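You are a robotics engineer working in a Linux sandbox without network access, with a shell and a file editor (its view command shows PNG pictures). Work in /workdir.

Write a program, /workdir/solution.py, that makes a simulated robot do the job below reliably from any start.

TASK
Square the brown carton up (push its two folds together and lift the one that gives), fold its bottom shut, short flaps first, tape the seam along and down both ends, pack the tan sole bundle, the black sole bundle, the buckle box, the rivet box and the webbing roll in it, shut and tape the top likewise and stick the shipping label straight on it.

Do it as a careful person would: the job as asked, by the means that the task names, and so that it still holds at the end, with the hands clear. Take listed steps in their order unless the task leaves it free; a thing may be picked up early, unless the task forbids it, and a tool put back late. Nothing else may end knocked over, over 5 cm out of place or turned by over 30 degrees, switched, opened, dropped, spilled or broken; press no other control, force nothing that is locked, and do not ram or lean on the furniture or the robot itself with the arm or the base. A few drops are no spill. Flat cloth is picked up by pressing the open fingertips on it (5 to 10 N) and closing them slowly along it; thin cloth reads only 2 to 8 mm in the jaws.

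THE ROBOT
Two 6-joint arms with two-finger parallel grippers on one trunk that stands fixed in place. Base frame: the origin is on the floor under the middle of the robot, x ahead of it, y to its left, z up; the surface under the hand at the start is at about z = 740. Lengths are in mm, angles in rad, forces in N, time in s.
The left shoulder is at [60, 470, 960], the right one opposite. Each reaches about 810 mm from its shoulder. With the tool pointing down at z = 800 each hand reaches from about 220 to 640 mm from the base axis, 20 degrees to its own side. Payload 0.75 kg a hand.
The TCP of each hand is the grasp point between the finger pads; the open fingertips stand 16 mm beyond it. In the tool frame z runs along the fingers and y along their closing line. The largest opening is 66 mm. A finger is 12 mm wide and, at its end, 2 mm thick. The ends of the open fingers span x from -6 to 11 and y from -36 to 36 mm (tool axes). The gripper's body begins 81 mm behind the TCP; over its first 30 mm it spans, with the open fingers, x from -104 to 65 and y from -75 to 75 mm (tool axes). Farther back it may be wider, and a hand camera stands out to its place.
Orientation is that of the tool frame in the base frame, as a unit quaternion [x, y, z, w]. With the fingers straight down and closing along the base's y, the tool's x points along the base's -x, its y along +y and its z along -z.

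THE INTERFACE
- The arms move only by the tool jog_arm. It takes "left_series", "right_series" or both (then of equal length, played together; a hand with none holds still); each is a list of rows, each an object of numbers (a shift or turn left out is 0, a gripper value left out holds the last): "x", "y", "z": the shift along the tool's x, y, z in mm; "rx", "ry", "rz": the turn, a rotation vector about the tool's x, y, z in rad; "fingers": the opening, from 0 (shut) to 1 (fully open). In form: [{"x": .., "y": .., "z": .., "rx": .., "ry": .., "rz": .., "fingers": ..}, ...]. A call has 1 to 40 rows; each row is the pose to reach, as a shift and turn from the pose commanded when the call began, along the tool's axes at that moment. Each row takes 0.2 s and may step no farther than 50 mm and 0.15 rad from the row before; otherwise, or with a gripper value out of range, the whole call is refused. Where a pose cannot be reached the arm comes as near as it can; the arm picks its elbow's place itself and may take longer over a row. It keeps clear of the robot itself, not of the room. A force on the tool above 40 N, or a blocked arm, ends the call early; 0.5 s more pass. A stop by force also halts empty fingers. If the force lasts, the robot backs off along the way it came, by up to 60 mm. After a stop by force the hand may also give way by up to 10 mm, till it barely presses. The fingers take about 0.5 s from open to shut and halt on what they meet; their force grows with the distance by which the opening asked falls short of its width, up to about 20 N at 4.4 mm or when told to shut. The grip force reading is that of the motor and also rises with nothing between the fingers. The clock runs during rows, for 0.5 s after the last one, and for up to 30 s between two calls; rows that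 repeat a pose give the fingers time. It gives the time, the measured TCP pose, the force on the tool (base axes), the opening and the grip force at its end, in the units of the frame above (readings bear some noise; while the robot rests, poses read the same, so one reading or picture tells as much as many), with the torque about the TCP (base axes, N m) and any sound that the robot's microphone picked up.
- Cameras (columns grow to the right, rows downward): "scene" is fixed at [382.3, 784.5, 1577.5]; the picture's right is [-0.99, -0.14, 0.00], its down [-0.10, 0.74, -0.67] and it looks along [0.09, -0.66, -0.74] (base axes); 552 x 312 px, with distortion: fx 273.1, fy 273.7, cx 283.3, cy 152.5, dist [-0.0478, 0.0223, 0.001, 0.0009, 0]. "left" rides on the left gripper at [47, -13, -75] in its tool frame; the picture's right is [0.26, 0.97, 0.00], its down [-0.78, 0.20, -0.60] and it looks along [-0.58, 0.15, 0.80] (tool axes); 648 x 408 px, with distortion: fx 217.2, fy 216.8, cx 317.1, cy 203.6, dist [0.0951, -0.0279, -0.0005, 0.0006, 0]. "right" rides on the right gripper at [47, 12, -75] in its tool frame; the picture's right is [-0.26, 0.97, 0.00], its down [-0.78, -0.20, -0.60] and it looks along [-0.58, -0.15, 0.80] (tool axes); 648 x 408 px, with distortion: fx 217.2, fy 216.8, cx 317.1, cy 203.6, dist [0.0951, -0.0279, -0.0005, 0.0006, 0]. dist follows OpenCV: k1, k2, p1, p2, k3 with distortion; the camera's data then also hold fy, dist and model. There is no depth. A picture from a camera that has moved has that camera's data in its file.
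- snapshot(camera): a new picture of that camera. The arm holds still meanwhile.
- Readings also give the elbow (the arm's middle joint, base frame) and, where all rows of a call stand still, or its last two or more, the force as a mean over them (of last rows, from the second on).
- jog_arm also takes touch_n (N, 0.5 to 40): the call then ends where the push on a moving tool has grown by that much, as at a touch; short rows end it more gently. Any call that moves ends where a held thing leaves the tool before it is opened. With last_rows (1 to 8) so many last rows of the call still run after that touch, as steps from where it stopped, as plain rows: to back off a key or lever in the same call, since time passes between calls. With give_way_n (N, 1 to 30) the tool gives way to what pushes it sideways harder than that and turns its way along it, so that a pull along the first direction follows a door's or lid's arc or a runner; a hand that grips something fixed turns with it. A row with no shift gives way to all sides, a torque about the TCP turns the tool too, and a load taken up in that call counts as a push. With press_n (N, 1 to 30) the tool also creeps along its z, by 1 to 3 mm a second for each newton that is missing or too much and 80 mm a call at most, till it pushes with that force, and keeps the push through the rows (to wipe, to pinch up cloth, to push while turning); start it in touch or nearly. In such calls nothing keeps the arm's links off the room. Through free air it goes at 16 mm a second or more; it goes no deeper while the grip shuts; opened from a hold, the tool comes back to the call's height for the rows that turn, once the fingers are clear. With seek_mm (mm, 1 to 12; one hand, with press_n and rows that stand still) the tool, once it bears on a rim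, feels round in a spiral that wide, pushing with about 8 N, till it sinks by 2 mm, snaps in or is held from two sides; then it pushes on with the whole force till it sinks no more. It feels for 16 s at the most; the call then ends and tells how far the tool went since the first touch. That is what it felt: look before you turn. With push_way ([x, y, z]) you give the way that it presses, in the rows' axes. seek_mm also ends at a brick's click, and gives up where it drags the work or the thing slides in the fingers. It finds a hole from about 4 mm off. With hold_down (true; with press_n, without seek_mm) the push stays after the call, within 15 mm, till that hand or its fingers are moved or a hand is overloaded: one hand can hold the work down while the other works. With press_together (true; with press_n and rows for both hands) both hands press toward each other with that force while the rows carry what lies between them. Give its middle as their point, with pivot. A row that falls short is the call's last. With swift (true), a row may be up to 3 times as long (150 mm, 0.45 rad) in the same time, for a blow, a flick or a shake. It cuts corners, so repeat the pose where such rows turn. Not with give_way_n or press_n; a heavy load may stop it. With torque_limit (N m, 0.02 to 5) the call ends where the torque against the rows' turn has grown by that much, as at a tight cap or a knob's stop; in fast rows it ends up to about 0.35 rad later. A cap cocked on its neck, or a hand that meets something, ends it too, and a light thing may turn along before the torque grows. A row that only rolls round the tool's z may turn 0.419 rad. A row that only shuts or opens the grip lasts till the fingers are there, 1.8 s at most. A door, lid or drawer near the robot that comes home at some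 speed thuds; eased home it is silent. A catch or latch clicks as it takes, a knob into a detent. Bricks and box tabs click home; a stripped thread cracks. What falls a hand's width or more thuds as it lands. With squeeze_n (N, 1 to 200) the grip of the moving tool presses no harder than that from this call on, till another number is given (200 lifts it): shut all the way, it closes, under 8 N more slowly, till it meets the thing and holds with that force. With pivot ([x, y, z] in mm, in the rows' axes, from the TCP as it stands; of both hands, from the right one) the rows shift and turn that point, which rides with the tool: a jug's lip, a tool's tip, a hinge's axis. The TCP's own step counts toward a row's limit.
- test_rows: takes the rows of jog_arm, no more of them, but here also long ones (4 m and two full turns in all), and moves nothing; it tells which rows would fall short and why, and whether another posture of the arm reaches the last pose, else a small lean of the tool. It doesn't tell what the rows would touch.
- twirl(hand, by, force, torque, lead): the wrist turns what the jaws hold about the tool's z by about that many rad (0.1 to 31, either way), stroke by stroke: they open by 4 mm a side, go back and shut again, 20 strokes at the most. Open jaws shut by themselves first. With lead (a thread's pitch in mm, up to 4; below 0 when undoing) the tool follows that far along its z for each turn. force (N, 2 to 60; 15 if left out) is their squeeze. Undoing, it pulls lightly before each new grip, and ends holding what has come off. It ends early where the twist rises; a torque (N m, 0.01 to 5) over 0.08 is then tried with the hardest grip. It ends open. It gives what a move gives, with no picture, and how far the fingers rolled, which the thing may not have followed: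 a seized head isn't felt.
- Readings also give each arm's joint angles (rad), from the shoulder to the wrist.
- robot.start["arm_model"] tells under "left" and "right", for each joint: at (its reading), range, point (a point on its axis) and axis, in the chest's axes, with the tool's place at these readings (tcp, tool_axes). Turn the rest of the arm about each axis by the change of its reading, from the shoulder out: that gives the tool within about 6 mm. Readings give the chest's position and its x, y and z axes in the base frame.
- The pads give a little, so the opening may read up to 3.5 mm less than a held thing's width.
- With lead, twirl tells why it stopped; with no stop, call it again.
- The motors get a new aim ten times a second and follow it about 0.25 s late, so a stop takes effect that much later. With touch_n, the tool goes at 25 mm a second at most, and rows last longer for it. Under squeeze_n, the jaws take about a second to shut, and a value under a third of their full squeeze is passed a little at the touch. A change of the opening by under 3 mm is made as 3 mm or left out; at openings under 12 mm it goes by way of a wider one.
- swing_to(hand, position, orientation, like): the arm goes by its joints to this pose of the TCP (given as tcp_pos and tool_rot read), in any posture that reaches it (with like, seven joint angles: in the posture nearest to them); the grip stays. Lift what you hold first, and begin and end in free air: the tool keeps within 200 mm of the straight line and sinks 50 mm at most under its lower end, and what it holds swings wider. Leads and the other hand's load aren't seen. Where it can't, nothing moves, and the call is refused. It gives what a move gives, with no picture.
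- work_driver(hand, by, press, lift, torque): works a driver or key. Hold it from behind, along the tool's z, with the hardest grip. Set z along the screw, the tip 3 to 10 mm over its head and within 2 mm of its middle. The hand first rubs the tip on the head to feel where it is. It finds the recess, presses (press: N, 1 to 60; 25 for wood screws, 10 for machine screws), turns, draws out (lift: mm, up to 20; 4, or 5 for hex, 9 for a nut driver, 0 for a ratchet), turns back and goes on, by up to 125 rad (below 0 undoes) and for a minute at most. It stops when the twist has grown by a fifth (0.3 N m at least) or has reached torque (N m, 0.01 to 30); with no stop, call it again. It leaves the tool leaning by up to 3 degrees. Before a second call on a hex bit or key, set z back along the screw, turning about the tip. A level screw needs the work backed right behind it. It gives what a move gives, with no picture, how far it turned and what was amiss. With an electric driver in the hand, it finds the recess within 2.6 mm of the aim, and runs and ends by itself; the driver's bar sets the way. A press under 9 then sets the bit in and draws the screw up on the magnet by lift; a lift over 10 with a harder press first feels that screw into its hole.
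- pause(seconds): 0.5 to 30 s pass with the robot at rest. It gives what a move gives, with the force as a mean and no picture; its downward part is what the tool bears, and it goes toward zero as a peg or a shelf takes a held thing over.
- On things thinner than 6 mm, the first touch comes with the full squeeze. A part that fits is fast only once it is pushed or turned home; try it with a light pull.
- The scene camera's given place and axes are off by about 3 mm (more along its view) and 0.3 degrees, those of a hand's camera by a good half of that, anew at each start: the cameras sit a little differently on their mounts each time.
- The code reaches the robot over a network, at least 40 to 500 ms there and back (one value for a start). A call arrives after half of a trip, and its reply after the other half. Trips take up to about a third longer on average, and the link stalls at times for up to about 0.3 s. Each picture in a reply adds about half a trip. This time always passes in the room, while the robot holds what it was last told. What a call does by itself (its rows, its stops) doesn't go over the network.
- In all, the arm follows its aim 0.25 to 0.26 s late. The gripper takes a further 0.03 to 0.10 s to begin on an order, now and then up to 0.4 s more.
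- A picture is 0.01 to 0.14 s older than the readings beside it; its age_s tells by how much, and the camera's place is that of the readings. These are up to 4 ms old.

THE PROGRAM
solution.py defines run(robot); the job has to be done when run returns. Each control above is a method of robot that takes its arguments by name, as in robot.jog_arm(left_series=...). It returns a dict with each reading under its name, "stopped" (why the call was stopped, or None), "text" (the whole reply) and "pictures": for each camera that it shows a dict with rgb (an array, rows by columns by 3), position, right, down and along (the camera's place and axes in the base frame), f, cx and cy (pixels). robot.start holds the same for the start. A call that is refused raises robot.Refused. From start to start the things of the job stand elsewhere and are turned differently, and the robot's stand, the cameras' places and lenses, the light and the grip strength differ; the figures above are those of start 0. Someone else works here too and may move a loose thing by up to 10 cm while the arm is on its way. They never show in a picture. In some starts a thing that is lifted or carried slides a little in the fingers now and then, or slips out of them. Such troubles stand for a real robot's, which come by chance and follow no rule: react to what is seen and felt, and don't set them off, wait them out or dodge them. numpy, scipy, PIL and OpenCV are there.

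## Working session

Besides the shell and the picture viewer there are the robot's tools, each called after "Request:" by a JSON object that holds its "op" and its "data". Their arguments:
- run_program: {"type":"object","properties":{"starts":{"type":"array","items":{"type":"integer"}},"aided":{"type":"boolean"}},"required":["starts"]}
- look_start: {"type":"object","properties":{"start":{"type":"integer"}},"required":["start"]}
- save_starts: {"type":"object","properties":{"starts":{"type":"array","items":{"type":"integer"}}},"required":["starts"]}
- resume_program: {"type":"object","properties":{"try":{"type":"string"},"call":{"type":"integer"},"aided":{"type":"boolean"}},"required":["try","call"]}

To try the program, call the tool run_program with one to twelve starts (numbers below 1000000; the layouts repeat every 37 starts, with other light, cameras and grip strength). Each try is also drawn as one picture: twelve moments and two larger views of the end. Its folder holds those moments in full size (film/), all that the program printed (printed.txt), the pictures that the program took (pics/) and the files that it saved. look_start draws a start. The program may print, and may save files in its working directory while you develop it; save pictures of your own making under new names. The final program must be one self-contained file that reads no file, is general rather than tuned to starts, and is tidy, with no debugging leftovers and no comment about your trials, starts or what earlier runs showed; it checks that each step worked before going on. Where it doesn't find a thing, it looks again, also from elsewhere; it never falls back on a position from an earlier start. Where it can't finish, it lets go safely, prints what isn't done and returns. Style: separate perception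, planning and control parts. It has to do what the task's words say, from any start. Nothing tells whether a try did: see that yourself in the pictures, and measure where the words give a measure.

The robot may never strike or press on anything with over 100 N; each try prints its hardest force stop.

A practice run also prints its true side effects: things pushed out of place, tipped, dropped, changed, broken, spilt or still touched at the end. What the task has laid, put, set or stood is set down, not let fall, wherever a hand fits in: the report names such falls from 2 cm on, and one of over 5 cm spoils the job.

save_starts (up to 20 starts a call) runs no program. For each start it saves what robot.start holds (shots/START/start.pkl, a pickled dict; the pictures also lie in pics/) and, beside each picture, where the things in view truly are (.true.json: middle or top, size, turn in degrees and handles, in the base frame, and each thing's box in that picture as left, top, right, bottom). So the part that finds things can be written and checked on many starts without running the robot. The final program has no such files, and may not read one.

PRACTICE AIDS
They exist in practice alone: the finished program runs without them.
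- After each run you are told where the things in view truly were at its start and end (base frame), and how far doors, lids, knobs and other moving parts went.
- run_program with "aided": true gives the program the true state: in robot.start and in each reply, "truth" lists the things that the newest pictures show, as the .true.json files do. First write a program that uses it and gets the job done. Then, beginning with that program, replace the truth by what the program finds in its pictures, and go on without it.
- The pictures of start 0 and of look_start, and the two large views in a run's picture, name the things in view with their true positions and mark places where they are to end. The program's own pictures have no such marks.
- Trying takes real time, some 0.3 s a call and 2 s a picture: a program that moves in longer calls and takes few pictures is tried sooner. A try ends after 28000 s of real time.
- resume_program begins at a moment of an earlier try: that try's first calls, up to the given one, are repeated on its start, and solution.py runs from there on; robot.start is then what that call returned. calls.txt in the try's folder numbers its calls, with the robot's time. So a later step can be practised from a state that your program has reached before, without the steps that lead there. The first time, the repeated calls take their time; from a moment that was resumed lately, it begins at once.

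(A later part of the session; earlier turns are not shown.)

```bash
cd /workdir; cat src/kin.py; cat src/control.py
```

```text
import numpy as np
import cv2
from scipy.optimize import least_squares
from scipy.spatial.transform import Rotation

# ======================================================================
# Geometry.  Poses are 4 x 4 matrices in mm; angles are degrees, except joint angles.
# ======================================================================

SIDE = {'left': 1.0, 'right': -1.0}
UPPER_ARM, FOREARM, HAND, ELBOW_OFFSET, REACH = 305.8, 300.0, 199.7, 0.1965, 596.0
TIP = 16.0
JOINT_RANGE = np.array([[-3.054, 3.054], [-1.815, 1.221], [0.035, 3.106],
                        [-3.054, 3.054], [-1.832, 2.199], [-3.054, 3.054]])


class Trouble(Exception):
    """A step cannot be carried out or did not work."""


def vec(*values):
    return np.array(values, float)


def unit(v):
    return np.asarray(v, float) / np.linalg.norm(v)


def cos(degrees):
    return np.cos(np.radians(degrees))


def sin(degrees):
    return np.sin(np.radians(degrees))


def wrap(angle, period=360.0):
    return (angle + period / 2) % period - period / 2


def shift(x=0.0, y=0.0, z=0.0):
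    T = np.eye(4)
    T[:3, 3] = x, y, z
    return T


def spin(axis, degrees):
    T = np.eye(4)
    a, b = (axis + 1) % 3, (axis + 2) % 3
    T[a, a] = T[b, b] = cos(degrees)
    T[b, a] = sin(degrees)
    T[a, b] = -T[b, a]
    return T


def rx(degrees):
    return spin(0, degrees)


def ry(degrees):
    return spin(1, degrees)


def rz(degrees):
    return spin(2, degrees)


def frame(R, p):
    T = np.eye(4)
    T[:3, :3], T[:3, 3] = R, p
    return T


def inv(T):
    return frame(T[:3, :3].T, -T[:3, :3].T @ T[:3, 3])


def place(T, points):
    return np.asarray(points, float) @ T[:3, :3].T + T[:3, 3]


def nudge(six):
    """The pose for a shift and a rotation vector."""
    return frame(cv2.Rodrigues(np.array(six[3:], float))[0], six[:3])


def as_six(T):
    return np.r_[T[:3, 3], Rotation.from_matrix(T[:3, :3]).as_rotvec()]


def heading(T):
    return float(np.degrees(np.arctan2(T[1, 0], T[0, 0])))


def tool(point, fingers, camera, back=TIP):
    """The tool pose with the fingertips at a point, pointing along `fingers`, camera side towards `camera`."""
    z = unit(fingers)
    x = unit(np.asarray(camera, float) - z * np.dot(camera, z))
    return frame(np.column_stack([x, np.cross(z, x), z]), np.asarray(point, float) - back * z)


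def tip_of(T):
    return T[:3, 3] + TIP * T[:3, 2]


def shoulder(side):
    return vec(60.0, 470.0 * SIDE[side], 960.0)


def chain(side, q):
    """Frames of the upper arm, forearm, rolled forearm and tool for six joint angles."""
    s, d = -SIDE[side], np.degrees(q)
    upper = shift(*shoulder(side)) @ rz(s * d[0]) @ ry(d[1] + np.degrees(ELBOW_OFFSET))
    fore = upper @ shift(z=UPPER_ARM) @ ry(d[2] - np.degrees(ELBOW_OFFSET))
    wrist = fore @ shift(z=FOREARM) @ rz(s * d[3])
    return upper, fore, wrist, wrist @ ry(d[4]) @ rz(s * d[5]) @ shift(z=HAND)


def forward(side, q):
    return chain(side, q)[3]


def inverse(side, T):
    """Both wrist solutions (elbow up) for a tool pose; none when it is out of reach."""
    s = -SIDE[side]
    w = T[:3, 3] - T[:3, 2] * HAND - shoulder(side)
    reach = np.linalg.norm(w)
    if not 120 < reach < REACH:
        return []
    c = (reach ** 2 - UPPER_ARM ** 2 - FOREARM ** 2) / (2 * UPPER_ARM * FOREARM)
    bend = np.arccos(c)
    upper = np.arctan2(np.hypot(w[0], w[1]), w[2]) - np.arctan2(FOREARM * np.sin(bend), UPPER_ARM + FOREARM * c)
    waist = np.arctan2(w[1], w[0])
    M = (rz(np.degrees(waist)) @ ry(np.degrees(upper + bend))).T @ frame(T[:3, :3], 0)
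    pitch = np.arccos(np.clip(M[2, 2], -1, 1))
    return [vec(s * waist, upper - ELBOW_OFFSET, bend + ELBOW_OFFSET, s * np.arctan2(k * M[1, 2], k * M[0, 2]),
                k * pitch, s * np.arctan2(k * M[2, 1], -k * M[2, 0])) for k in (1, -1)]


def nearest_posture(side, T, q):
    """The joint angles for a pose that follow on from q without a jump, or None."""
    found = [q + wrap(a - q, 2 * np.pi) for a in inverse(side, T)]
    return min(found, key=lambda a: np.abs(a - q).sum()) if found else None


def joint_margin(q):
    return float(min((q - JOINT_RANGE[:, 0]).min(), (JOINT_RANGE[:, 1] - q).min()))


def posture(side, T):
    """The joint angles for a pose with the wrist bent the usual way."""
    found = inverse(side, T)
    if not found or joint_margin(found[0]) < 0.03:
        raise Trouble(f'the {side} arm cannot reach {np.round(T[:3, 3])}')
    return found[0]


def joint_axes(side, q):
    """Axis and a point of each joint, the link frames, for six joint angles."""
    upper, fore, wrist, hand = links = chain(side, q)
    s = -SIDE[side]
    axes = np.array([vec(0, 0, s), upper[:3, 1], upper[:3, 1], s * fore[:3, 2], wrist[:3, 1], s * hand[:3, 2]])
    return axes, np.array([T[:3, 3] for T in (upper, upper, fore, wrist, wrist, wrist)]), links


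def gravity_levers(side, q):
    """For each joint, the gravity torque of a unit lever along the upper arm, forearm, tool z and tool x."""
    axes, _, (upper, fore, _, hand) = joint_axes(side, q)
    along = np.array([upper[:3, 2], fore[:3, 2], hand[:3, 2], hand[:3, 0]])
    levers = axes @ np.cross(along, vec(0, 0, -1)).T
    levers[2:, 0] = levers[3:, 1] = 0
    return levers


def between(A, B, share, about=TIP):
    """A pose part of the way from A to B, with the point `about` mm beyond the TCP going straight."""
    A, B = A @ shift(z=about), B @ shift(z=about)
    return A @ nudge(as_six(inv(A) @ B) * share) @ shift(z=-about)


# ======================================================================
# Control: soft arms made to follow poses
# ======================================================================

FRICTION_BAND = vec(0.005, 0.010, 0.008, 0.003, 0.0023, 0.005)
SAG = np.array([[0, 0, 0, 0], [0.0165, 0.010, 0.0024, 0], [0, 0.0098, 0.0022, 0],
                [0, 0, 0.009, 0], [0, 0, 0.005, 0], [0, 0, 0, 0]])
COMPLIANCE = vec(0.0105, 0.0035, 0.003, 0.022, 0.0125, 0.012)
ROW_TIME, ROW_SHIFT, ROW_TURN, LONGEST_SHIFT, LONGEST_TURN = 0.2, 32.0, 0.10, 46.0, 0.14


def in_steps(ways, step, turn, least=1, about=TIP):
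    """Equally long lists of poses, filled in alike so that no step is longer than given."""
    filled = {side: way[:1] for side, way in ways.items()}
    for k in range(len(next(iter(ways.values()))) - 1):
        gaps = np.array([as_six(inv(way[k]) @ way[k + 1]) for way in ways.values()])
        count = max(least, int(np.ceil(max(np.linalg.norm(gaps[:, :3], axis=1).max() / step,
                                           np.linalg.norm(gaps[:, 3:], axis=1).max() / turn))))
        for side, way in ways.items():
            filled[side] += [between(way[k], way[k + 1], i / count, about) for i in range(1, count + 1)]
    return filled


def row(change, fingers):
    values = dict(zip(('x', 'y', 'z', 'rx', 'ry', 'rz'), as_six(change).tolist()))
    return values if fingers is None else {**values, 'fingers': float(np.clip(fingers / 66.0, 0, 1))}


class Arm:
    """One arm: turns wanted tool poses into commands that allow for sag and joint friction."""

    def __init__(self, side, reading):
        self.side = side
        self.offset = np.zeros(6)
        self.bias = np.zeros(6)
        self.way = np.zeros(6)
        self.push = np.zeros(3)
        self.push_at = vec(0, 0, TIP)
        self.weight, self.weight_at = 0.0, np.zeros(3)
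        self.read(reading)
        self.rejoin()

    def read(self, reading):
        self.q = np.delete(reading[self.side + '_joint angles'], 2)
        self.force = np.array(reading[self.side + '_wrist_force'])
        self.width = reading[self.side + '_grip_width']

    def sag(self, q):
        """How far the joints yield to gravity, to the load and to the push that the hand is to give."""
        axes, points, links = joint_axes(self.side, q)
        torque = (np.cross(axes, place(links[3], self.push_at) - points) @ self.push
                  + np.cross(axes, place(links[3], self.weight_at) - points)[:, 2] * self.weight) / 1000
        return (SAG * gravity_levers(self.side, q)).sum(1) - COMPLIANCE * torque

    @property
    def pose(self):
        """Where the tool is believed to be."""
        return forward(self.side, self.q + self.offset)

    @property
    def lag(self):
        """How far the fingertips are from where they were sent."""
        return tip_of(self.pose) - tip_of(self.goal)

    def rejoin(self, commanded_here=False):
        """Take the present place as the goal, as after a stop."""
        self.goal, self.q_goal = self.pose, self.q.copy()
        self.command = forward(self.side, self.q if commanded_here else self.aim(self.q))
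        self.push = np.zeros(3)

    def aim(self, q):
        """The joint command that brings the readings to q."""
        return q - self.sag(q) + FRICTION_BAND * self.way + self.bias

    def postures(self, poses):
        """The joint readings to aim for along a list of poses."""
        q, found = self.q_goal + self.offset, []
        for T in poses:
            after = nearest_posture(self.side, T, q)
            if after is None or joint_margin(after) < 0.03 or np.abs(after - q).max() > 0.9:
                raise Trouble(f'the {self.side} arm cannot reach {np.round(T[:3, 3])}')
            q = after
            found.append(q - self.offset)
        return found

    def commands(self, poses, pushes):
        """The poses to command, beginning with the present command, for the hand to pass through these."""
        found = [self.command]
        for T, q, self.push in zip(poses, self.postures(poses), pushes):
            self.way = np.clip(self.way + (q - self.q_goal) / 0.0015, -1, 1)
            self.goal, self.q_goal, self.command = T, q, forward(self.side, self.aim(q))
            found.append(self.command)
        return found

    def correct(self, offset):
        """From now on take the joints to stand this much beyond their readings."""
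        self.offset = offset
        self.goal = forward(self.side, self.q_goal + offset)

    def learn(self, gain):
        """Fold the error left after a move through free air into later commands."""
        self.bias += gain * np.clip(self.q_goal - self.q, -0.05, 0.05) * (np.abs(self.way) == 1)
        self.q_goal = self.q.copy()


class Rig:
    """Both arms and the cameras."""

    def __init__(self, robot):
        self.robot = robot
        self.arms = {side: Arm(side, robot.start) for side in SIDE}
        self.eyes = Eyes(self.arms)
        self.reply = robot.start

    def take(self, reply):
        self.reply = reply
        for arm in self.arms.values():
            arm.read(reply)

    def look(self, camera):
        return self.eyes.view(camera, self.robot.snapshot(camera=camera)['pictures'][camera])

    def play(self, tracks, fingers=None, push=None, **options):
        """Run equally long lists of poses, one row each.  Returns why it stopped early, or None.

        `push` gives, for a hand, the force that it is to exert by the last row, or one for each row."""
        fingers = fingers if isinstance(fingers, dict) else dict.fromkeys(tracks, fingers)
        for side, track in tracks.items():
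            self.arms[side].postures(track)
        ways = {}
        for side, track in tracks.items():
            arm = self.arms[side]
            wanted = np.array((push or {}).get(side, arm.push), float)
            ways[side] = arm.commands(track, wanted if wanted.ndim == 2 else np.linspace(arm.push, wanted, len(track) + 1)[1:])
        ways = in_steps(ways, LONGEST_SHIFT, LONGEST_TURN, about=0)
        for first in range(0, len(next(iter(ways.values()))) - 1, 40):
            series = {side + '_series': [row(inv(way[first]) @ T, fingers.get(side)) for T in way[first + 1:first + 41]]
                      for side, way in ways.items()}
            self.take(self.robot.jog_arm(**series, **options))
            stopped = self.reply['stopped'] or ('short of its goal' if 'out of reach' in self.reply['text'] else None)
            if stopped:
                for side in tracks:
                    self.arms[side].rejoin('now the measured one' in self.reply['text'])
                return stopped
        return None

    def move(self, left=None, right=None, speed=160.0, free=False, fingers=None, rows=1, push=None, **options):
        """Go through waypoints with one hand or both in step; `free` says that nothing is touched at the end."""
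        ways = {side: way if isinstance(way, list) else [way]
                for side, way in (('left', left), ('right', right)) if way is not None}
        count = max(len(way) for way in ways.values())
        ways = {side: [self.arms[side].goal] + way + way[-1:] * (count - len(way)) for side, way in ways.items()}
        step = min(ROW_SHIFT, speed * ROW_TIME)
        change = max([np.linalg.norm(force - self.arms[side].push) for side, force in (push or {}).items()], default=0)
        ways = in_steps(ways, step, min(ROW_TURN, step / 100), max(rows, int(change / count / 3) + 1))
        stopped = self.play({side: way[1:] for side, way in ways.items()}, fingers, push, **options)
        if free and not stopped:
            for side in ways:
                self.arms[side].learn(0.7)
        return stopped

    def go(self, side, way, **options):
        return self.move(**{side: way}, **options)

    def travel(self, fingers=None, **targets):
        """Go through free air with the joints turning evenly, to the usual posture for each pose."""
        ends = {side: posture(side, T) for side, T in targets.items()}
        starts = {side: self.arms[side].q_goal + self.arms[side].offset for side in ends}

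        def tracks(count):
            return {side: [forward(side, q) for q in np.linspace(starts[side], ends[side], count + 1)] for side in ends}

        steps = np.abs([as_six(inv(A) @ B) for track in tracks(12).values() for A, B in zip(track, track[1:])])
        count = 12 * max(np.linalg.norm(steps[:, :3], axis=1).max() / ROW_SHIFT,
                         np.linalg.norm(steps[:, 3:], axis=1).max() / ROW_TURN)
        stopped = self.play({side: track[1:] for side, track in tracks(int(count) + 1).items()}, fingers,
                            dict.fromkeys(ends, (0, 0, 0)))
        if stopped:
            raise Trouble(f'a hand was stopped on its way: {stopped}')
        for side in ends:
            self.arms[side].learn(0.7)

    def settle(self, *sides):
        """Work off the remaining error of hands that hang free."""
        for _ in range(3):
            late = [side for side in sides if np.linalg.norm(self.arms[side].lag) > 1.5]
            if not late:
                break
            self.move(**{side: self.arms[side].goal for side in late}, free=True)

    def rehearse(self, starts, ends, tolerance=1.0, speed=25.0):
        """Repeat a short approach through free air, correcting it each time, until it ends at the right height."""
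        for _ in range(5):
            self.move(**{side: [starts[side], ends[side]] for side in ends}, speed=speed)
            if all(abs(self.arms[side].lag[2]) < tolerance for side in ends):
                break
            for side in ends:
                self.arms[side].learn(0.9)

    def grip(self, side, width, rows=3, **options):
        self.play({side: [self.arms[side].goal] * rows}, width, **options)
        return self.arms[side].width

    def swing(self, side, T, flipped=False):
        """Go by the joints to a pose in free air, in the chosen wrist posture."""
        arm, found = self.arms[side], inverse(side, T)
        if not found or joint_margin(found[flipped]) < 0.03:
            raise Trouble(f'the {side} arm cannot reach {np.round(T[:3, 3])}')
        q = found[flipped] - arm.offset
        arm.way = np.sign(q - arm.q)
        aim = q - arm.sag(q) + FRICTION_BAND * arm.way
        command = forward(side, aim)
        self.take(self.robot.swing_to(hand=side, position=command[:3, 3].tolist(), like=np.insert(aim, 2, 0).tolist(),
                                      orientation=Rotation.from_matrix(command[:3, :3]).as_quat().tolist()))
        arm.goal, arm.q_goal, arm.command, arm.bias = T, q, command, np.zeros(6)
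        arm.learn(0.7)
```

```bash
cd /workdir; cat src/percept.py
```

```text
# ======================================================================
# Perception: box models fitted to outlines in the pictures
# ======================================================================

TABLE_Z = 740.0
TABLE_COLOUR = vec(134, 172, 139)
CELL = 5.0
GRID = np.dstack(np.meshgrid(np.arange(100, 900, CELL), np.arange(-760, 760, CELL), indexing='ij'))
WORK_AREA = (np.abs(GRID[..., 0] - 490) < 240) & (np.abs(GRID[..., 1]) < 620)
CUBE = np.array([[x, y, z] for x in (0, 1) for y in (0, 1) for z in (0, 1)], float)
CUBE_EDGES = [(a, b) for a in range(8) for b in range(a) if np.abs(CUBE[a] - CUBE[b]).sum() == 1]


def block(T, low, high):
    """The eight corners of a box that spans from low to high in the frame T."""
    return place(T, np.asarray(low) + CUBE * (np.asarray(high) - np.asarray(low)))


def ramp(value, low, high):
    return np.clip((value - low) / (high - low), 0, 1)


def finger_solids(T, width):
    """The two fingers of a gripper at the tool pose T."""
    solids = []
    for sign in (1, -1):
        section = [(-6, 11, 0, 2, TIP), (-16, 22, 0, 24, -42), (-16, 30, 0, 28, -62), (-16, 30, 0, 28, -72)]
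        solids.append(place(T, [(x, sign * (width / 2 + y), z)
                                for x0, x1, y0, y1, z in section for x in (x0, x1) for y in (y0, y1)]))
    return solids


def hand_solids(T, width):
    """Fingers, rail, both cameras and motor housing."""
    return finger_solids(T, width) + [block(T, (-25, -76, -112), (25, 76, -80)), block(T, (25, -35, -125), (66, 35, -72)),
                                      block(T, (-105, -30, -152), (-25, 30, -92)), block(T, (-32, -38, -205), (32, 38, -112))]


def limb_solids(side, q):
    upper, fore, wrist, _ = chain(side, q)
    return [block(upper, (-75, -50, -60), (45, 50, UPPER_ARM + 35)), block(fore, (-32, -48, -35), (32, 48, FOREARM + 30)),
            block(shift(*shoulder(side)), (-100, -100, -130), (100, 100, 0))]


class View:
    """A picture, its camera, and how strongly each pixel shows each colour."""

    def __init__(self, picture, balance=None):
        self.pose = frame(np.column_stack([picture[k] for k in ('right', 'down', 'along')]), picture['position'])
        self.lens = np.array([[picture['f'], 0, picture['cx']], [0, picture['fy'], picture['cy']], [0, 0, 1]])
        self.dist = np.array(picture['dist'], float)
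        self.rgb = picture['rgb'].astype(np.float32)
        self.shape = self.rgb.shape[:2]
        self.hidden = np.zeros(self.shape, np.uint8)
        self.balance = self.table_balance() if balance is None else balance
        self.rgb *= self.balance.astype(np.float32)
        soft = np.log(cv2.GaussianBlur(self.rgb, (0, 0), 0.7) + 6)
        self.r, self.b, self.light = soft[..., 0] - soft[..., 1], soft[..., 2] - soft[..., 1], soft[..., 1]
        self.maps = {}

    def table_balance(self):
        """Channel gains that give the green table top its usual colour."""
        colours = self.from_above(self.rgb)[0][WORK_AREA]
        red, green, blue = colours.T
        table = (green > 1.1 * red) & (green > 1.08 * blue) & (green < 1.5 * red) & (green > 60)
        return TABLE_COLOUR / np.median(colours[table], axis=0) if table.sum() > 200 else np.ones(3)

    def colour(self, name):
        if name not in self.maps:
            self.maps[name] = COLOURS[name](self.r, self.b, self.light).astype(np.float32)
        return self.maps[name]

    def project(self, points, pose=None):
        """Pixels of points, and which of them lie within the lens's field."""
        local = place(inv(self.pose if pose is None else pose), points)
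        x, y = (local[:, :2] / np.maximum(local[:, 2:], 1.0)).T
        radius = np.hypot(x, y)
        ahead = (local[:, 2] > 5) & (radius < 1.85)
        r2 = np.minimum(radius, 1.85) ** 2
        k1, k2, p1, p2, k3 = self.dist
        gain = 1 + r2 * (k1 + r2 * (k2 + r2 * k3))
        u = x * gain + ahead * (2 * p1 * x * y + p2 * (r2 + 2 * x * x))
        v = y * gain + ahead * (p1 * (r2 + 2 * y * y) + 2 * p2 * x * y)
        return np.column_stack([u, v]) * self.lens.diagonal()[:2] + self.lens[:2, 2], ahead

    def rays(self, pixels):
        flat = cv2.undistortPointsIter(np.array(pixels, float).reshape(-1, 1, 2), self.lens, self.dist, None, None,
                                       (cv2.TERM_CRITERIA_COUNT, 25, 0))[:, 0]
        return np.column_stack([flat, np.ones(len(flat))]) @ self.pose[:3, :3].T

    def at_height(self, pixels, z):
        rays = self.rays(pixels)
        return self.pose[:3, 3] + rays * ((z - self.pose[2, 3]) / np.minimum(rays[:, 2], -1e-3))[:, None]

    def sample(self, image, pixels, outside=0):
        """Interpolated image values at a two-dimensional array of pixels."""
        pixels = np.clip(pixels, -50, 2000).astype(np.float32)
        return cv2.remap(image, pixels[..., 0], pixels[..., 1], cv2.INTER_LINEAR, borderValue=outside)

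    def from_above(self, image, z=TABLE_Z, grid=GRID):
        """An image resampled on a level grid, and where that grid is seen."""
        pixels, ahead = self.project(np.dstack([grid, np.full(grid.shape[:2], z)]).reshape(-1, 3))
        pixels = np.where(ahead[:, None], pixels, -50).reshape(grid.shape)
        return self.sample(image, pixels), self.sample(self.hidden, pixels, 1) == 0

    def paint(self, image, solid, value):
        """Fill the outline of a convex solid."""
        pairs = CUBE_EDGES if len(solid) == 8 else [(a, b) for a in range(len(solid)) for b in range(a)]
        a, b = solid[np.array(pairs).T]
        points = (a + (b - a) * np.linspace(0, 1, 7)[:, None, None]).reshape(-1, 3)
        points = points[place(inv(self.pose), points)[:, 2] > 5]
        if len(points) > 2:
            pixels = np.clip(self.project(points)[0], -3000, 3000)
            cv2.fillConvexPoly(image, cv2.convexHull(np.round(pixels * 8).astype(np.int32)), value, shift=3)

    def hide(self, solids, margin=3):
        mask = np.zeros(self.shape, np.uint8)
        for solid in solids:
            self.paint(mask, solid, 1)
        self.hidden |= cv2.dilate(mask, np.ones((2 * margin + 1,) * 2, np.uint8))

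    def outline(self, solids, spacing=7.0):
        """Points on the joint outline of some boxes, as weights of their corners, with outward normals."""
        corners = np.concatenate(solids)
        ends = np.array([(8 * k + a, 8 * k + b) for k in range(len(solids)) for a, b in CUBE_EDGES])
        pixels = np.clip(self.project(corners)[0], -200, 900)
        counts = np.clip(np.linalg.norm(pixels[ends[:, 0]] - pixels[ends[:, 1]], axis=1) // spacing, 0, 40).astype(int)
        pairs = np.repeat(ends, counts, axis=0)
        if not len(pairs):
            return pairs, np.zeros(0), np.zeros((0, 2))
        share = np.concatenate([(np.arange(n) + 0.5) / n for n in counts if n])
        (here, ahead), (on, _) = (self.project(along_edges(corners, pairs, share + d)) for d in (0, 0.002))
        normal = (on - here)[:, ::-1] * [1, -1]
        normal /= np.linalg.norm(normal, axis=1, keepdims=True) + 1e-9
        covered = np.zeros(self.shape, np.uint8)
        for solid in solids:
            self.paint(covered, solid, 255)
        sides = self.sample(covered, here[:, None] + normal[:, None] * vec(-2, 2)[:, None]).astype(float)
        normal *= np.sign(sides[:, 0] - sides[:, 1])[:, None]
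        keep = (ahead & (np.abs(sides[:, 0] - sides[:, 1]) > 200)
                & (self.sample(self.hidden, here[:, None], 1)[:, 0] == 0))
        outermost = keep.copy()
        for k in np.flatnonzero(keep):
            gap = (here[keep] - here[k])
            outward = gap @ normal[k]
            beside = np.abs(gap @ (normal[k, ::-1] * [1, -1])) < spacing
            outermost[k] = not np.any(beside & (outward > 0.05) & (outward < 4) & (normal[keep] @ normal[k] > 0.99)
                                      & np.any(pairs[keep] != pairs[k], axis=1))
        return pairs[outermost], share[outermost], normal[outermost]

    def find_steps(self, colour, pixels, normal, reach):
        """Where the colour ends along each normal, and whether that step is clear."""
        side = max(3, min(int(reach) // 2, 8))
        steps = np.arange(-reach - side, reach + side + 1)
        line = pixels[:, None] + normal[:, None] * steps[:, None]
        seen = self.sample(self.hidden, line, 1) == 0
        level = np.cumsum(np.pad((self.sample(self.colour(colour), line) - 0.5) * seen, ((0, 0), (1, 0))), axis=1)
        cut = np.arange(side, len(steps) - side + 1)
        contrast = (2 * level[:, cut] - level[:, cut - side] - level[:, cut + side]) / side
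        best = (contrast - 0.25 * ((steps[cut] - 0.5) / reach) ** 2).argmax(axis=1)
        rough = pixels + normal * (steps[cut][best] - 0.5)[:, None]
        strip = self.sample(self.rgb, rough[:, None] + normal[:, None] * np.arange(-3, 3.1, 0.5)[:, None])
        inner, outer = strip[:, :2].mean(axis=1), strip[:, -2:].mean(axis=1)
        step = inner - outer
        mix = np.einsum('nkc,nc->nk', strip[:, 2:-2] - outer[:, None], step) / ((step ** 2).sum(axis=1)[:, None] + 1)
        fine = np.clip((np.clip(mix, -0.2, 1.2) - 0.5).sum(axis=1) * 0.5, -1.5, 1.5)
        return rough + normal * fine[:, None], contrast[np.arange(len(best)), best] > 0.6


COLOURS = {
    'card': lambda r, b, light: ramp(r - b, 0.16, 0.3) * ramp(r, -0.06, 0.03) * ramp(r, 0.55, 0.42),
    'board': lambda r, b, light: 1 - ramp(np.minimum(-r, -b), 0.04, 0.13),
    'table': lambda r, b, light: ramp(np.minimum(-r, -b), 0.04, 0.13),
}


def along_edges(corners, pairs, share):
    return corners[pairs[:, 0]] + (corners[pairs[:, 1]] - corners[pairs[:, 0]]) * share[:, None]


def fit(views, model, guess, spread, reaches, cameras=None):
    """Adjust parameters until the model's outlines lie on the colour steps in the views.

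    `model(p)` lists (colour, boxes); `cameras(p)`, if given, lists the views' poses.  Returns the
    parameters and, for each view and part, how many outline points were looked at and how many agree."""
    guess = np.array(guess, float)
    p = guess.copy()
    for reach in reaches:
        parts, marks = model(p), []
        for v, view in enumerate(views):
            view.pose = cameras(p)[v] if cameras else view.pose
            for k, (colour, solids) in enumerate(parts):
                pairs, share, normal = view.outline(solids)
                if len(pairs):
                    pixels = view.project(along_edges(np.concatenate(solids), pairs, share))[0]
                    found, clear = view.find_steps(colour, pixels, normal, reach)
                    marks.append((v, k, len(pairs), pairs[clear], share[clear], normal[clear], found[clear]))

        def misses(p):
            corners = [np.concatenate(solids) for _, solids in model(p)]
            poses = cameras(p) if cameras else [None] * len(views)
            return [((views[v].project(along_edges(corners[k], pairs, share), poses[v])[0] - found) * normal).sum(axis=1)
                    for v, k, _, pairs, share, normal, found in marks] + [np.zeros(0)]

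        for _ in range(2):
            miss = np.concatenate(misses(p))
            slopes = np.column_stack([(np.concatenate(misses(p + d)) - miss) * 100 for d in np.diag(spread) / 100])
            move, scale = np.zeros(len(p)), max(0.7, reach / 6)
            for _ in range(8):
                weight = 0.2 / (1 + ((miss + slopes @ move) / scale) ** 2) ** 2 / scale ** 2
                move = -np.linalg.solve(slopes.T @ (slopes * weight[:, None]) + np.eye(len(p)),
                                        slopes.T @ (weight * miss) + (p - guess) / spread)
            p = p + move * spread
    tally = np.zeros((len(views), len(parts), 2))
    for (v, k, count, *_), miss in zip(marks, misses(p)):
        tally[v, k] = count, (np.abs(miss) < 1.5).sum()
    for v, view in enumerate(views):
        view.pose = cameras(p)[v] if cameras else view.pose
    return p, tally


# The carton's frame: origin under the middle of its front wall's outside; x from the bottom to the top
# opening, y along that wall towards the fold it shares with the left wall, z into the tube.
CARD, LENGTH, WIDTH, HEIGHT, FLAP = 3.5, 220.0, 160.0, 101.0, 80.0


def wall_frames(shear):
    """For each wall a frame on the middle of its inner face (y along it, z into the tube) and its span."""
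    side = vec(0, -WIDTH * cos(shear), WIDTH * sin(shear))
    return {'front': (shift(z=CARD), LENGTH),
            'left': (shift(*(side / 2 + vec(0, LENGTH / 2, CARD))) @ rx(180 - shear), WIDTH),
            'back': (shift(*(side + vec(0, 0, CARD))) @ rx(180), LENGTH),
            'right': (shift(*(side / 2 + vec(0, -LENGTH / 2, CARD))) @ rx(-shear), WIDTH)}


def carton_plates(shear, flaps=None):
    """Walls and flaps by name; shear is 90 for a square tube, a flap's angle is 90 when it is shut."""
    plates = {}
    for name, (T, span) in wall_frames(shear).items():
        half = HEIGHT / 2 - (CARD if span == WIDTH else 0)
        plates[name] = block(T, (-half, -span / 2, -CARD), (half, span / 2, 0))
        for end in ('bottom', 'top'):
            hinge = crease(shear, end, name) @ ry((flaps or {}).get((end, name), 0.0))
            plates[end, name] = block(hinge, (-CARD / 2, 2 - span / 2, 0), (CARD / 2, span / 2 - 2, FLAP))
    return plates


def crease(shear, end, name):
    """A frame on the middle of a flap's crease: x towards the inside of the carton, z along the upright flap."""
    T, span = wall_frames(shear)[name]
    sign = -1 if end == 'bottom' else 1
    half = HEIGHT / 2 - (CARD if span == WIDTH else 0)
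    return T @ shift(sign * half, 0, -CARD / 2) @ frame(np.column_stack([(0, 0, 1), (0, -sign, 0), (sign, 0, 0)]), 0)


def level(x, y, yaw, z=TABLE_Z):
    return shift(x, y, z) @ rz(yaw)


def evidence(views, colour, z=TABLE_Z, grid=GRID):
    """On a level grid: towards 1 where the views show the colour, towards -1 where not, 0 where unseen."""
    votes, count = np.zeros(grid.shape[:2]), np.zeros(grid.shape[:2])
    for view in views:
        value, seen = view.from_above(view.colour(colour), z, grid)
        votes += (2 * value - 1) * seen
        count += seen
    return (votes / (count + 0.3)).astype(np.float32)


def within(middle, size, grid=GRID):
    """The grid cells inside a rectangle."""
    local = (grid - middle[:2]) @ rz(middle[2])[:2, :2]
    return np.all(np.abs(local) < np.asarray(size) / 2, axis=-1)


def best_rectangle(votes, size, allowed=True, rim=20.0, yaws=range(-90, 90, 4), grid=GRID):
    """The place (x, y, yaw) where a rectangle is best filled and its rim is not, and a score up to 1."""
    cell = grid[1, 0, 0] - grid[0, 0, 0]
    half = np.array(size) / 2
    span = np.ceil((np.linalg.norm(half) + rim) / cell)
    x, y = np.mgrid[-span:span + 1, -span:span + 1] * cell
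    best = (-1.0, None)
    for yaw in yaws:
        beyond = np.maximum(np.abs(x * cos(yaw) + y * sin(yaw)) - half[0], np.abs(y * cos(yaw) - x * sin(yaw)) - half[1])
        inside, outside = beyond < 0, (beyond >= 0) & (beyond < rim)
        kernel = (inside / inside.sum() - outside / outside.sum()).astype(np.float32) / 2
        score = np.where(allowed, cv2.filter2D(votes, -1, kernel, borderType=cv2.BORDER_CONSTANT), -1)
        at = np.unravel_index(score.argmax(), score.shape)
        best = max(best, (float(score[at]), np.r_[grid[at], yaw]), key=lambda found: found[0])
    return best[1], best[0]


FLAT = carton_plates(2.0)
FLAT_SIZE = (HEIGHT + 2 * FLAP, LENGTH + WIDTH)
BOARD_SIZES = {'right': (300.0, 240.0), 'left': (340.0, 280.0)}


def flat_solids(middle):
    return [place(level(*middle) @ shift(y=WIDTH / 2), plate) for plate in FLAT.values()]


def board_solid(side, middle):
    half = np.array(BOARD_SIZES[side]) / 2
    return block(level(*middle), (*-half, 0), (*half, 9))


def slot_depth(views, middle):
    """How dark the slots between the upper flaps are, if the flat carton lies this way round."""
    depths = []
    for sign in (1, -1):
        x, y = np.meshgrid(sign * np.arange(62, 120, 4.0), np.arange(16, 45, 1.0), indexing='ij')
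        grid = place(level(*middle), np.dstack([x, y, 0 * x]))[..., :2]
        for view in views:
            light, seen = view.from_above(view.light, TABLE_Z + 12, grid)
            if seen.all():
                profile = light.mean(axis=0)
                depths.append(np.median(profile) - profile[8:-8].min())
    return np.mean(depths) if depths else 0.0


def right_way_round(views, middle):
    """The flat carton's middle and yaw, with the bottom flaps towards its -x."""
    x, y, yaw = middle
    return max((vec(x, y, wrap(yaw + turn)) for turn in (0, 180)), key=lambda way: slot_depth(views, way))


class Eyes:
    """Makes views out of pictures, allowing for the joints' and the cameras' errors."""

    JOINT_SPREAD = vec(0.35, 0.3, 0.35, 0.9, 1.3, 4.0)
    MOUNT_SPREAD = vec(1.6, 1.6, 1.6, 0.2, 0.2, 0.2)
    SCENE_SPREAD = vec(3.0, 3.0, 5.0, 0.35, 0.35, 0.35)

    def __init__(self, arms):
        self.arms = arms
        self.mounts = {camera: np.zeros(6) for camera in ('left', 'right', 'scene')}
        self.balances = {}

    def view(self, camera, picture):
        view = View(picture, self.balances.get(camera))
        view.camera, view.read_pose = camera, view.pose
        view.joints = {side: arm.q.copy() for side, arm in self.arms.items()}
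        for side, arm in self.arms.items():
            if side == camera:
                view.hide(finger_solids(forward(side, arm.q), arm.width))
        view.pose = self.true_pose(view, {side: arm.offset for side, arm in self.arms.items()}, self.mounts)
        for side, arm in self.arms.items():
            if side != camera:
                view.hide(hand_solids(arm.pose, arm.width) + limb_solids(side, arm.q))
        return view

    @staticmethod
    def true_pose(view, offsets, mounts):
        mount = mounts[view.camera]
        pose = view.read_pose @ nudge(np.r_[mount[:3], np.radians(mount[3:])])
        if view.camera in SIDE:
            q = view.joints[view.camera]
            pose = forward(view.camera, q + offsets[view.camera]) @ inv(forward(view.camera, q)) @ pose
        return pose

    def wrist_rolls(self, views):
        """The roll error of each wrist that makes all views agree best about where the table shows."""
        offsets = {side: np.zeros(6) for side in SIDE}

        def votes(view):
            view.pose = self.true_pose(view, offsets, self.mounts)
            return evidence([view], 'table')[WORK_AREA]

        fixed = 2 * sum(votes(view) for view in views if view.camera == 'scene')
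        for side in SIDE:
            def agreement(roll):
                offsets[side][5] = np.radians(roll)
                own = [votes(view) for view in views if view.camera == side]
                return np.sum((fixed + sum(own)) ** 2 - sum(v ** 2 for v in own))
            agreement(max(np.arange(-12, 12.1, 1.5), key=agreement))
        return offsets

    def calibrate(self, views):
        """Find the boards, the table's edge and the flat carton, and from them the errors of joints and cameras."""
        rolls = self.wrist_rolls(views)
        card, table = evidence(views, 'card', TABLE_Z + 10), evidence(views, 'table')
        middle, score = best_rectangle(card, FLAT_SIZE, WORK_AREA)
        if score < 0.45:
            raise Trouble('the flat carton is not to be seen')
        table[within(middle, np.add(FLAT_SIZE, 16))] = 1
        boards = [best_rectangle(-table, size, WORK_AREA & (SIDE[side] * (GRID[..., 1] - middle[1]) > 150))[0]
                  for side, size in BOARD_SIZES.items()]
        rise = np.convolve(table[:, np.abs(GRID[0, :, 1]) < 550].mean(axis=1), vec(1, 1, 1, -1, -1, -1), 'same')
        edge = GRID[5 + rise[5:60].argmax(), 0, 0]
        middle = right_way_round(views, middle)

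        def errors(p):
            return ({'left': np.radians(p[11:17]), 'right': np.radians(p[17:23])},
                    {'left': p[23:29], 'right': p[29:35], 'scene': p[35:41]})

        def model(p):
            return [('board', flat_solids(p[:3])), ('board', [board_solid('right', p[3:6])]),
                    ('board', [board_solid('left', p[6:9])]),
                    ('table', [block(level(p[9], 0, p[10]), (0, -500, -0.1), (12, 500, 0))])]

        guess = np.r_[middle, *boards, edge, 0, np.degrees(np.r_[rolls['left'], rolls['right']]), np.zeros(18)]
        spread = np.r_[[20, 20, 6] * 3, 20, 3, self.JOINT_SPREAD, self.JOINT_SPREAD,
                       self.MOUNT_SPREAD, self.MOUNT_SPREAD, self.SCENE_SPREAD]
        p, tally = fit(views, model, guess, spread, (20, 14, 8, 4, 3), lambda p: [self.true_pose(v, *errors(p)) for v in views])
        for side in SIDE:
            looked, agreed = tally[[view.camera == side for view in views], :3].sum(axis=(0, 1))
            if agreed < max(120, 0.5 * looked):
                raise Trouble(f'the {side} camera does not agree with the other ones')
        offsets, self.mounts = errors(p)
        for camera in self.mounts:
            self.balances[camera] = np.median([view.balance for view in views if view.camera == camera], axis=0)
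        return offsets, {'right': p[3:6], 'left': p[6:9]}, level(p[9], 0, p[10]), right_way_round(views, p[:3]), tally


def tube_middle(shear):
    return vec(0, -WIDTH / 2 * cos(shear), CARD + WIDTH / 2 * sin(shear))


class Carton:
    """The carton standing on the table, on its open lower flaps or on its shut ones.

    The yaw is the heading of its long walls towards the left end; `flaps` are the angles of the upper flaps."""

    def __init__(self, x, y, yaw, shear=90.0, legs=True, flaps=None):
        self.x, self.y, self.yaw, self.shear, self.legs = x, y, yaw, shear, legs
        self.flaps = {**dict.fromkeys(('front', 'left', 'back', 'right'), 0.0), **(flaps or {})}
        self.rim = level(x, y, yaw, TABLE_Z + HEIGHT + (FLAP if legs else CARD / 2))
        self.frame = self.rim @ shift(z=-HEIGHT / 2) @ rz(-90) @ ry(90) @ shift(*-tube_middle(shear))

    def changed(self, flaps=None, **others):
        now = {name: getattr(self, name) for name in ('x', 'y', 'yaw', 'shear', 'legs')}
        return Carton(**{**now, **others}, flaps={**self.flaps, **(flaps or {})})

    def crease(self, name):
        return self.frame @ crease(self.shear, 'bottom', name)

    def solids(self, without=()):
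        """Walls and flaps, but for the named upper flaps."""
        angles = {('bottom', name): angle for name, angle in self.flaps.items()}
        return [place(self.frame, plate) for key, plate in carton_plates(self.shear, angles).items()
                if not (key[0] == 'bottom' and key[1] in without or key[0] == 'top' and not self.legs)]
```

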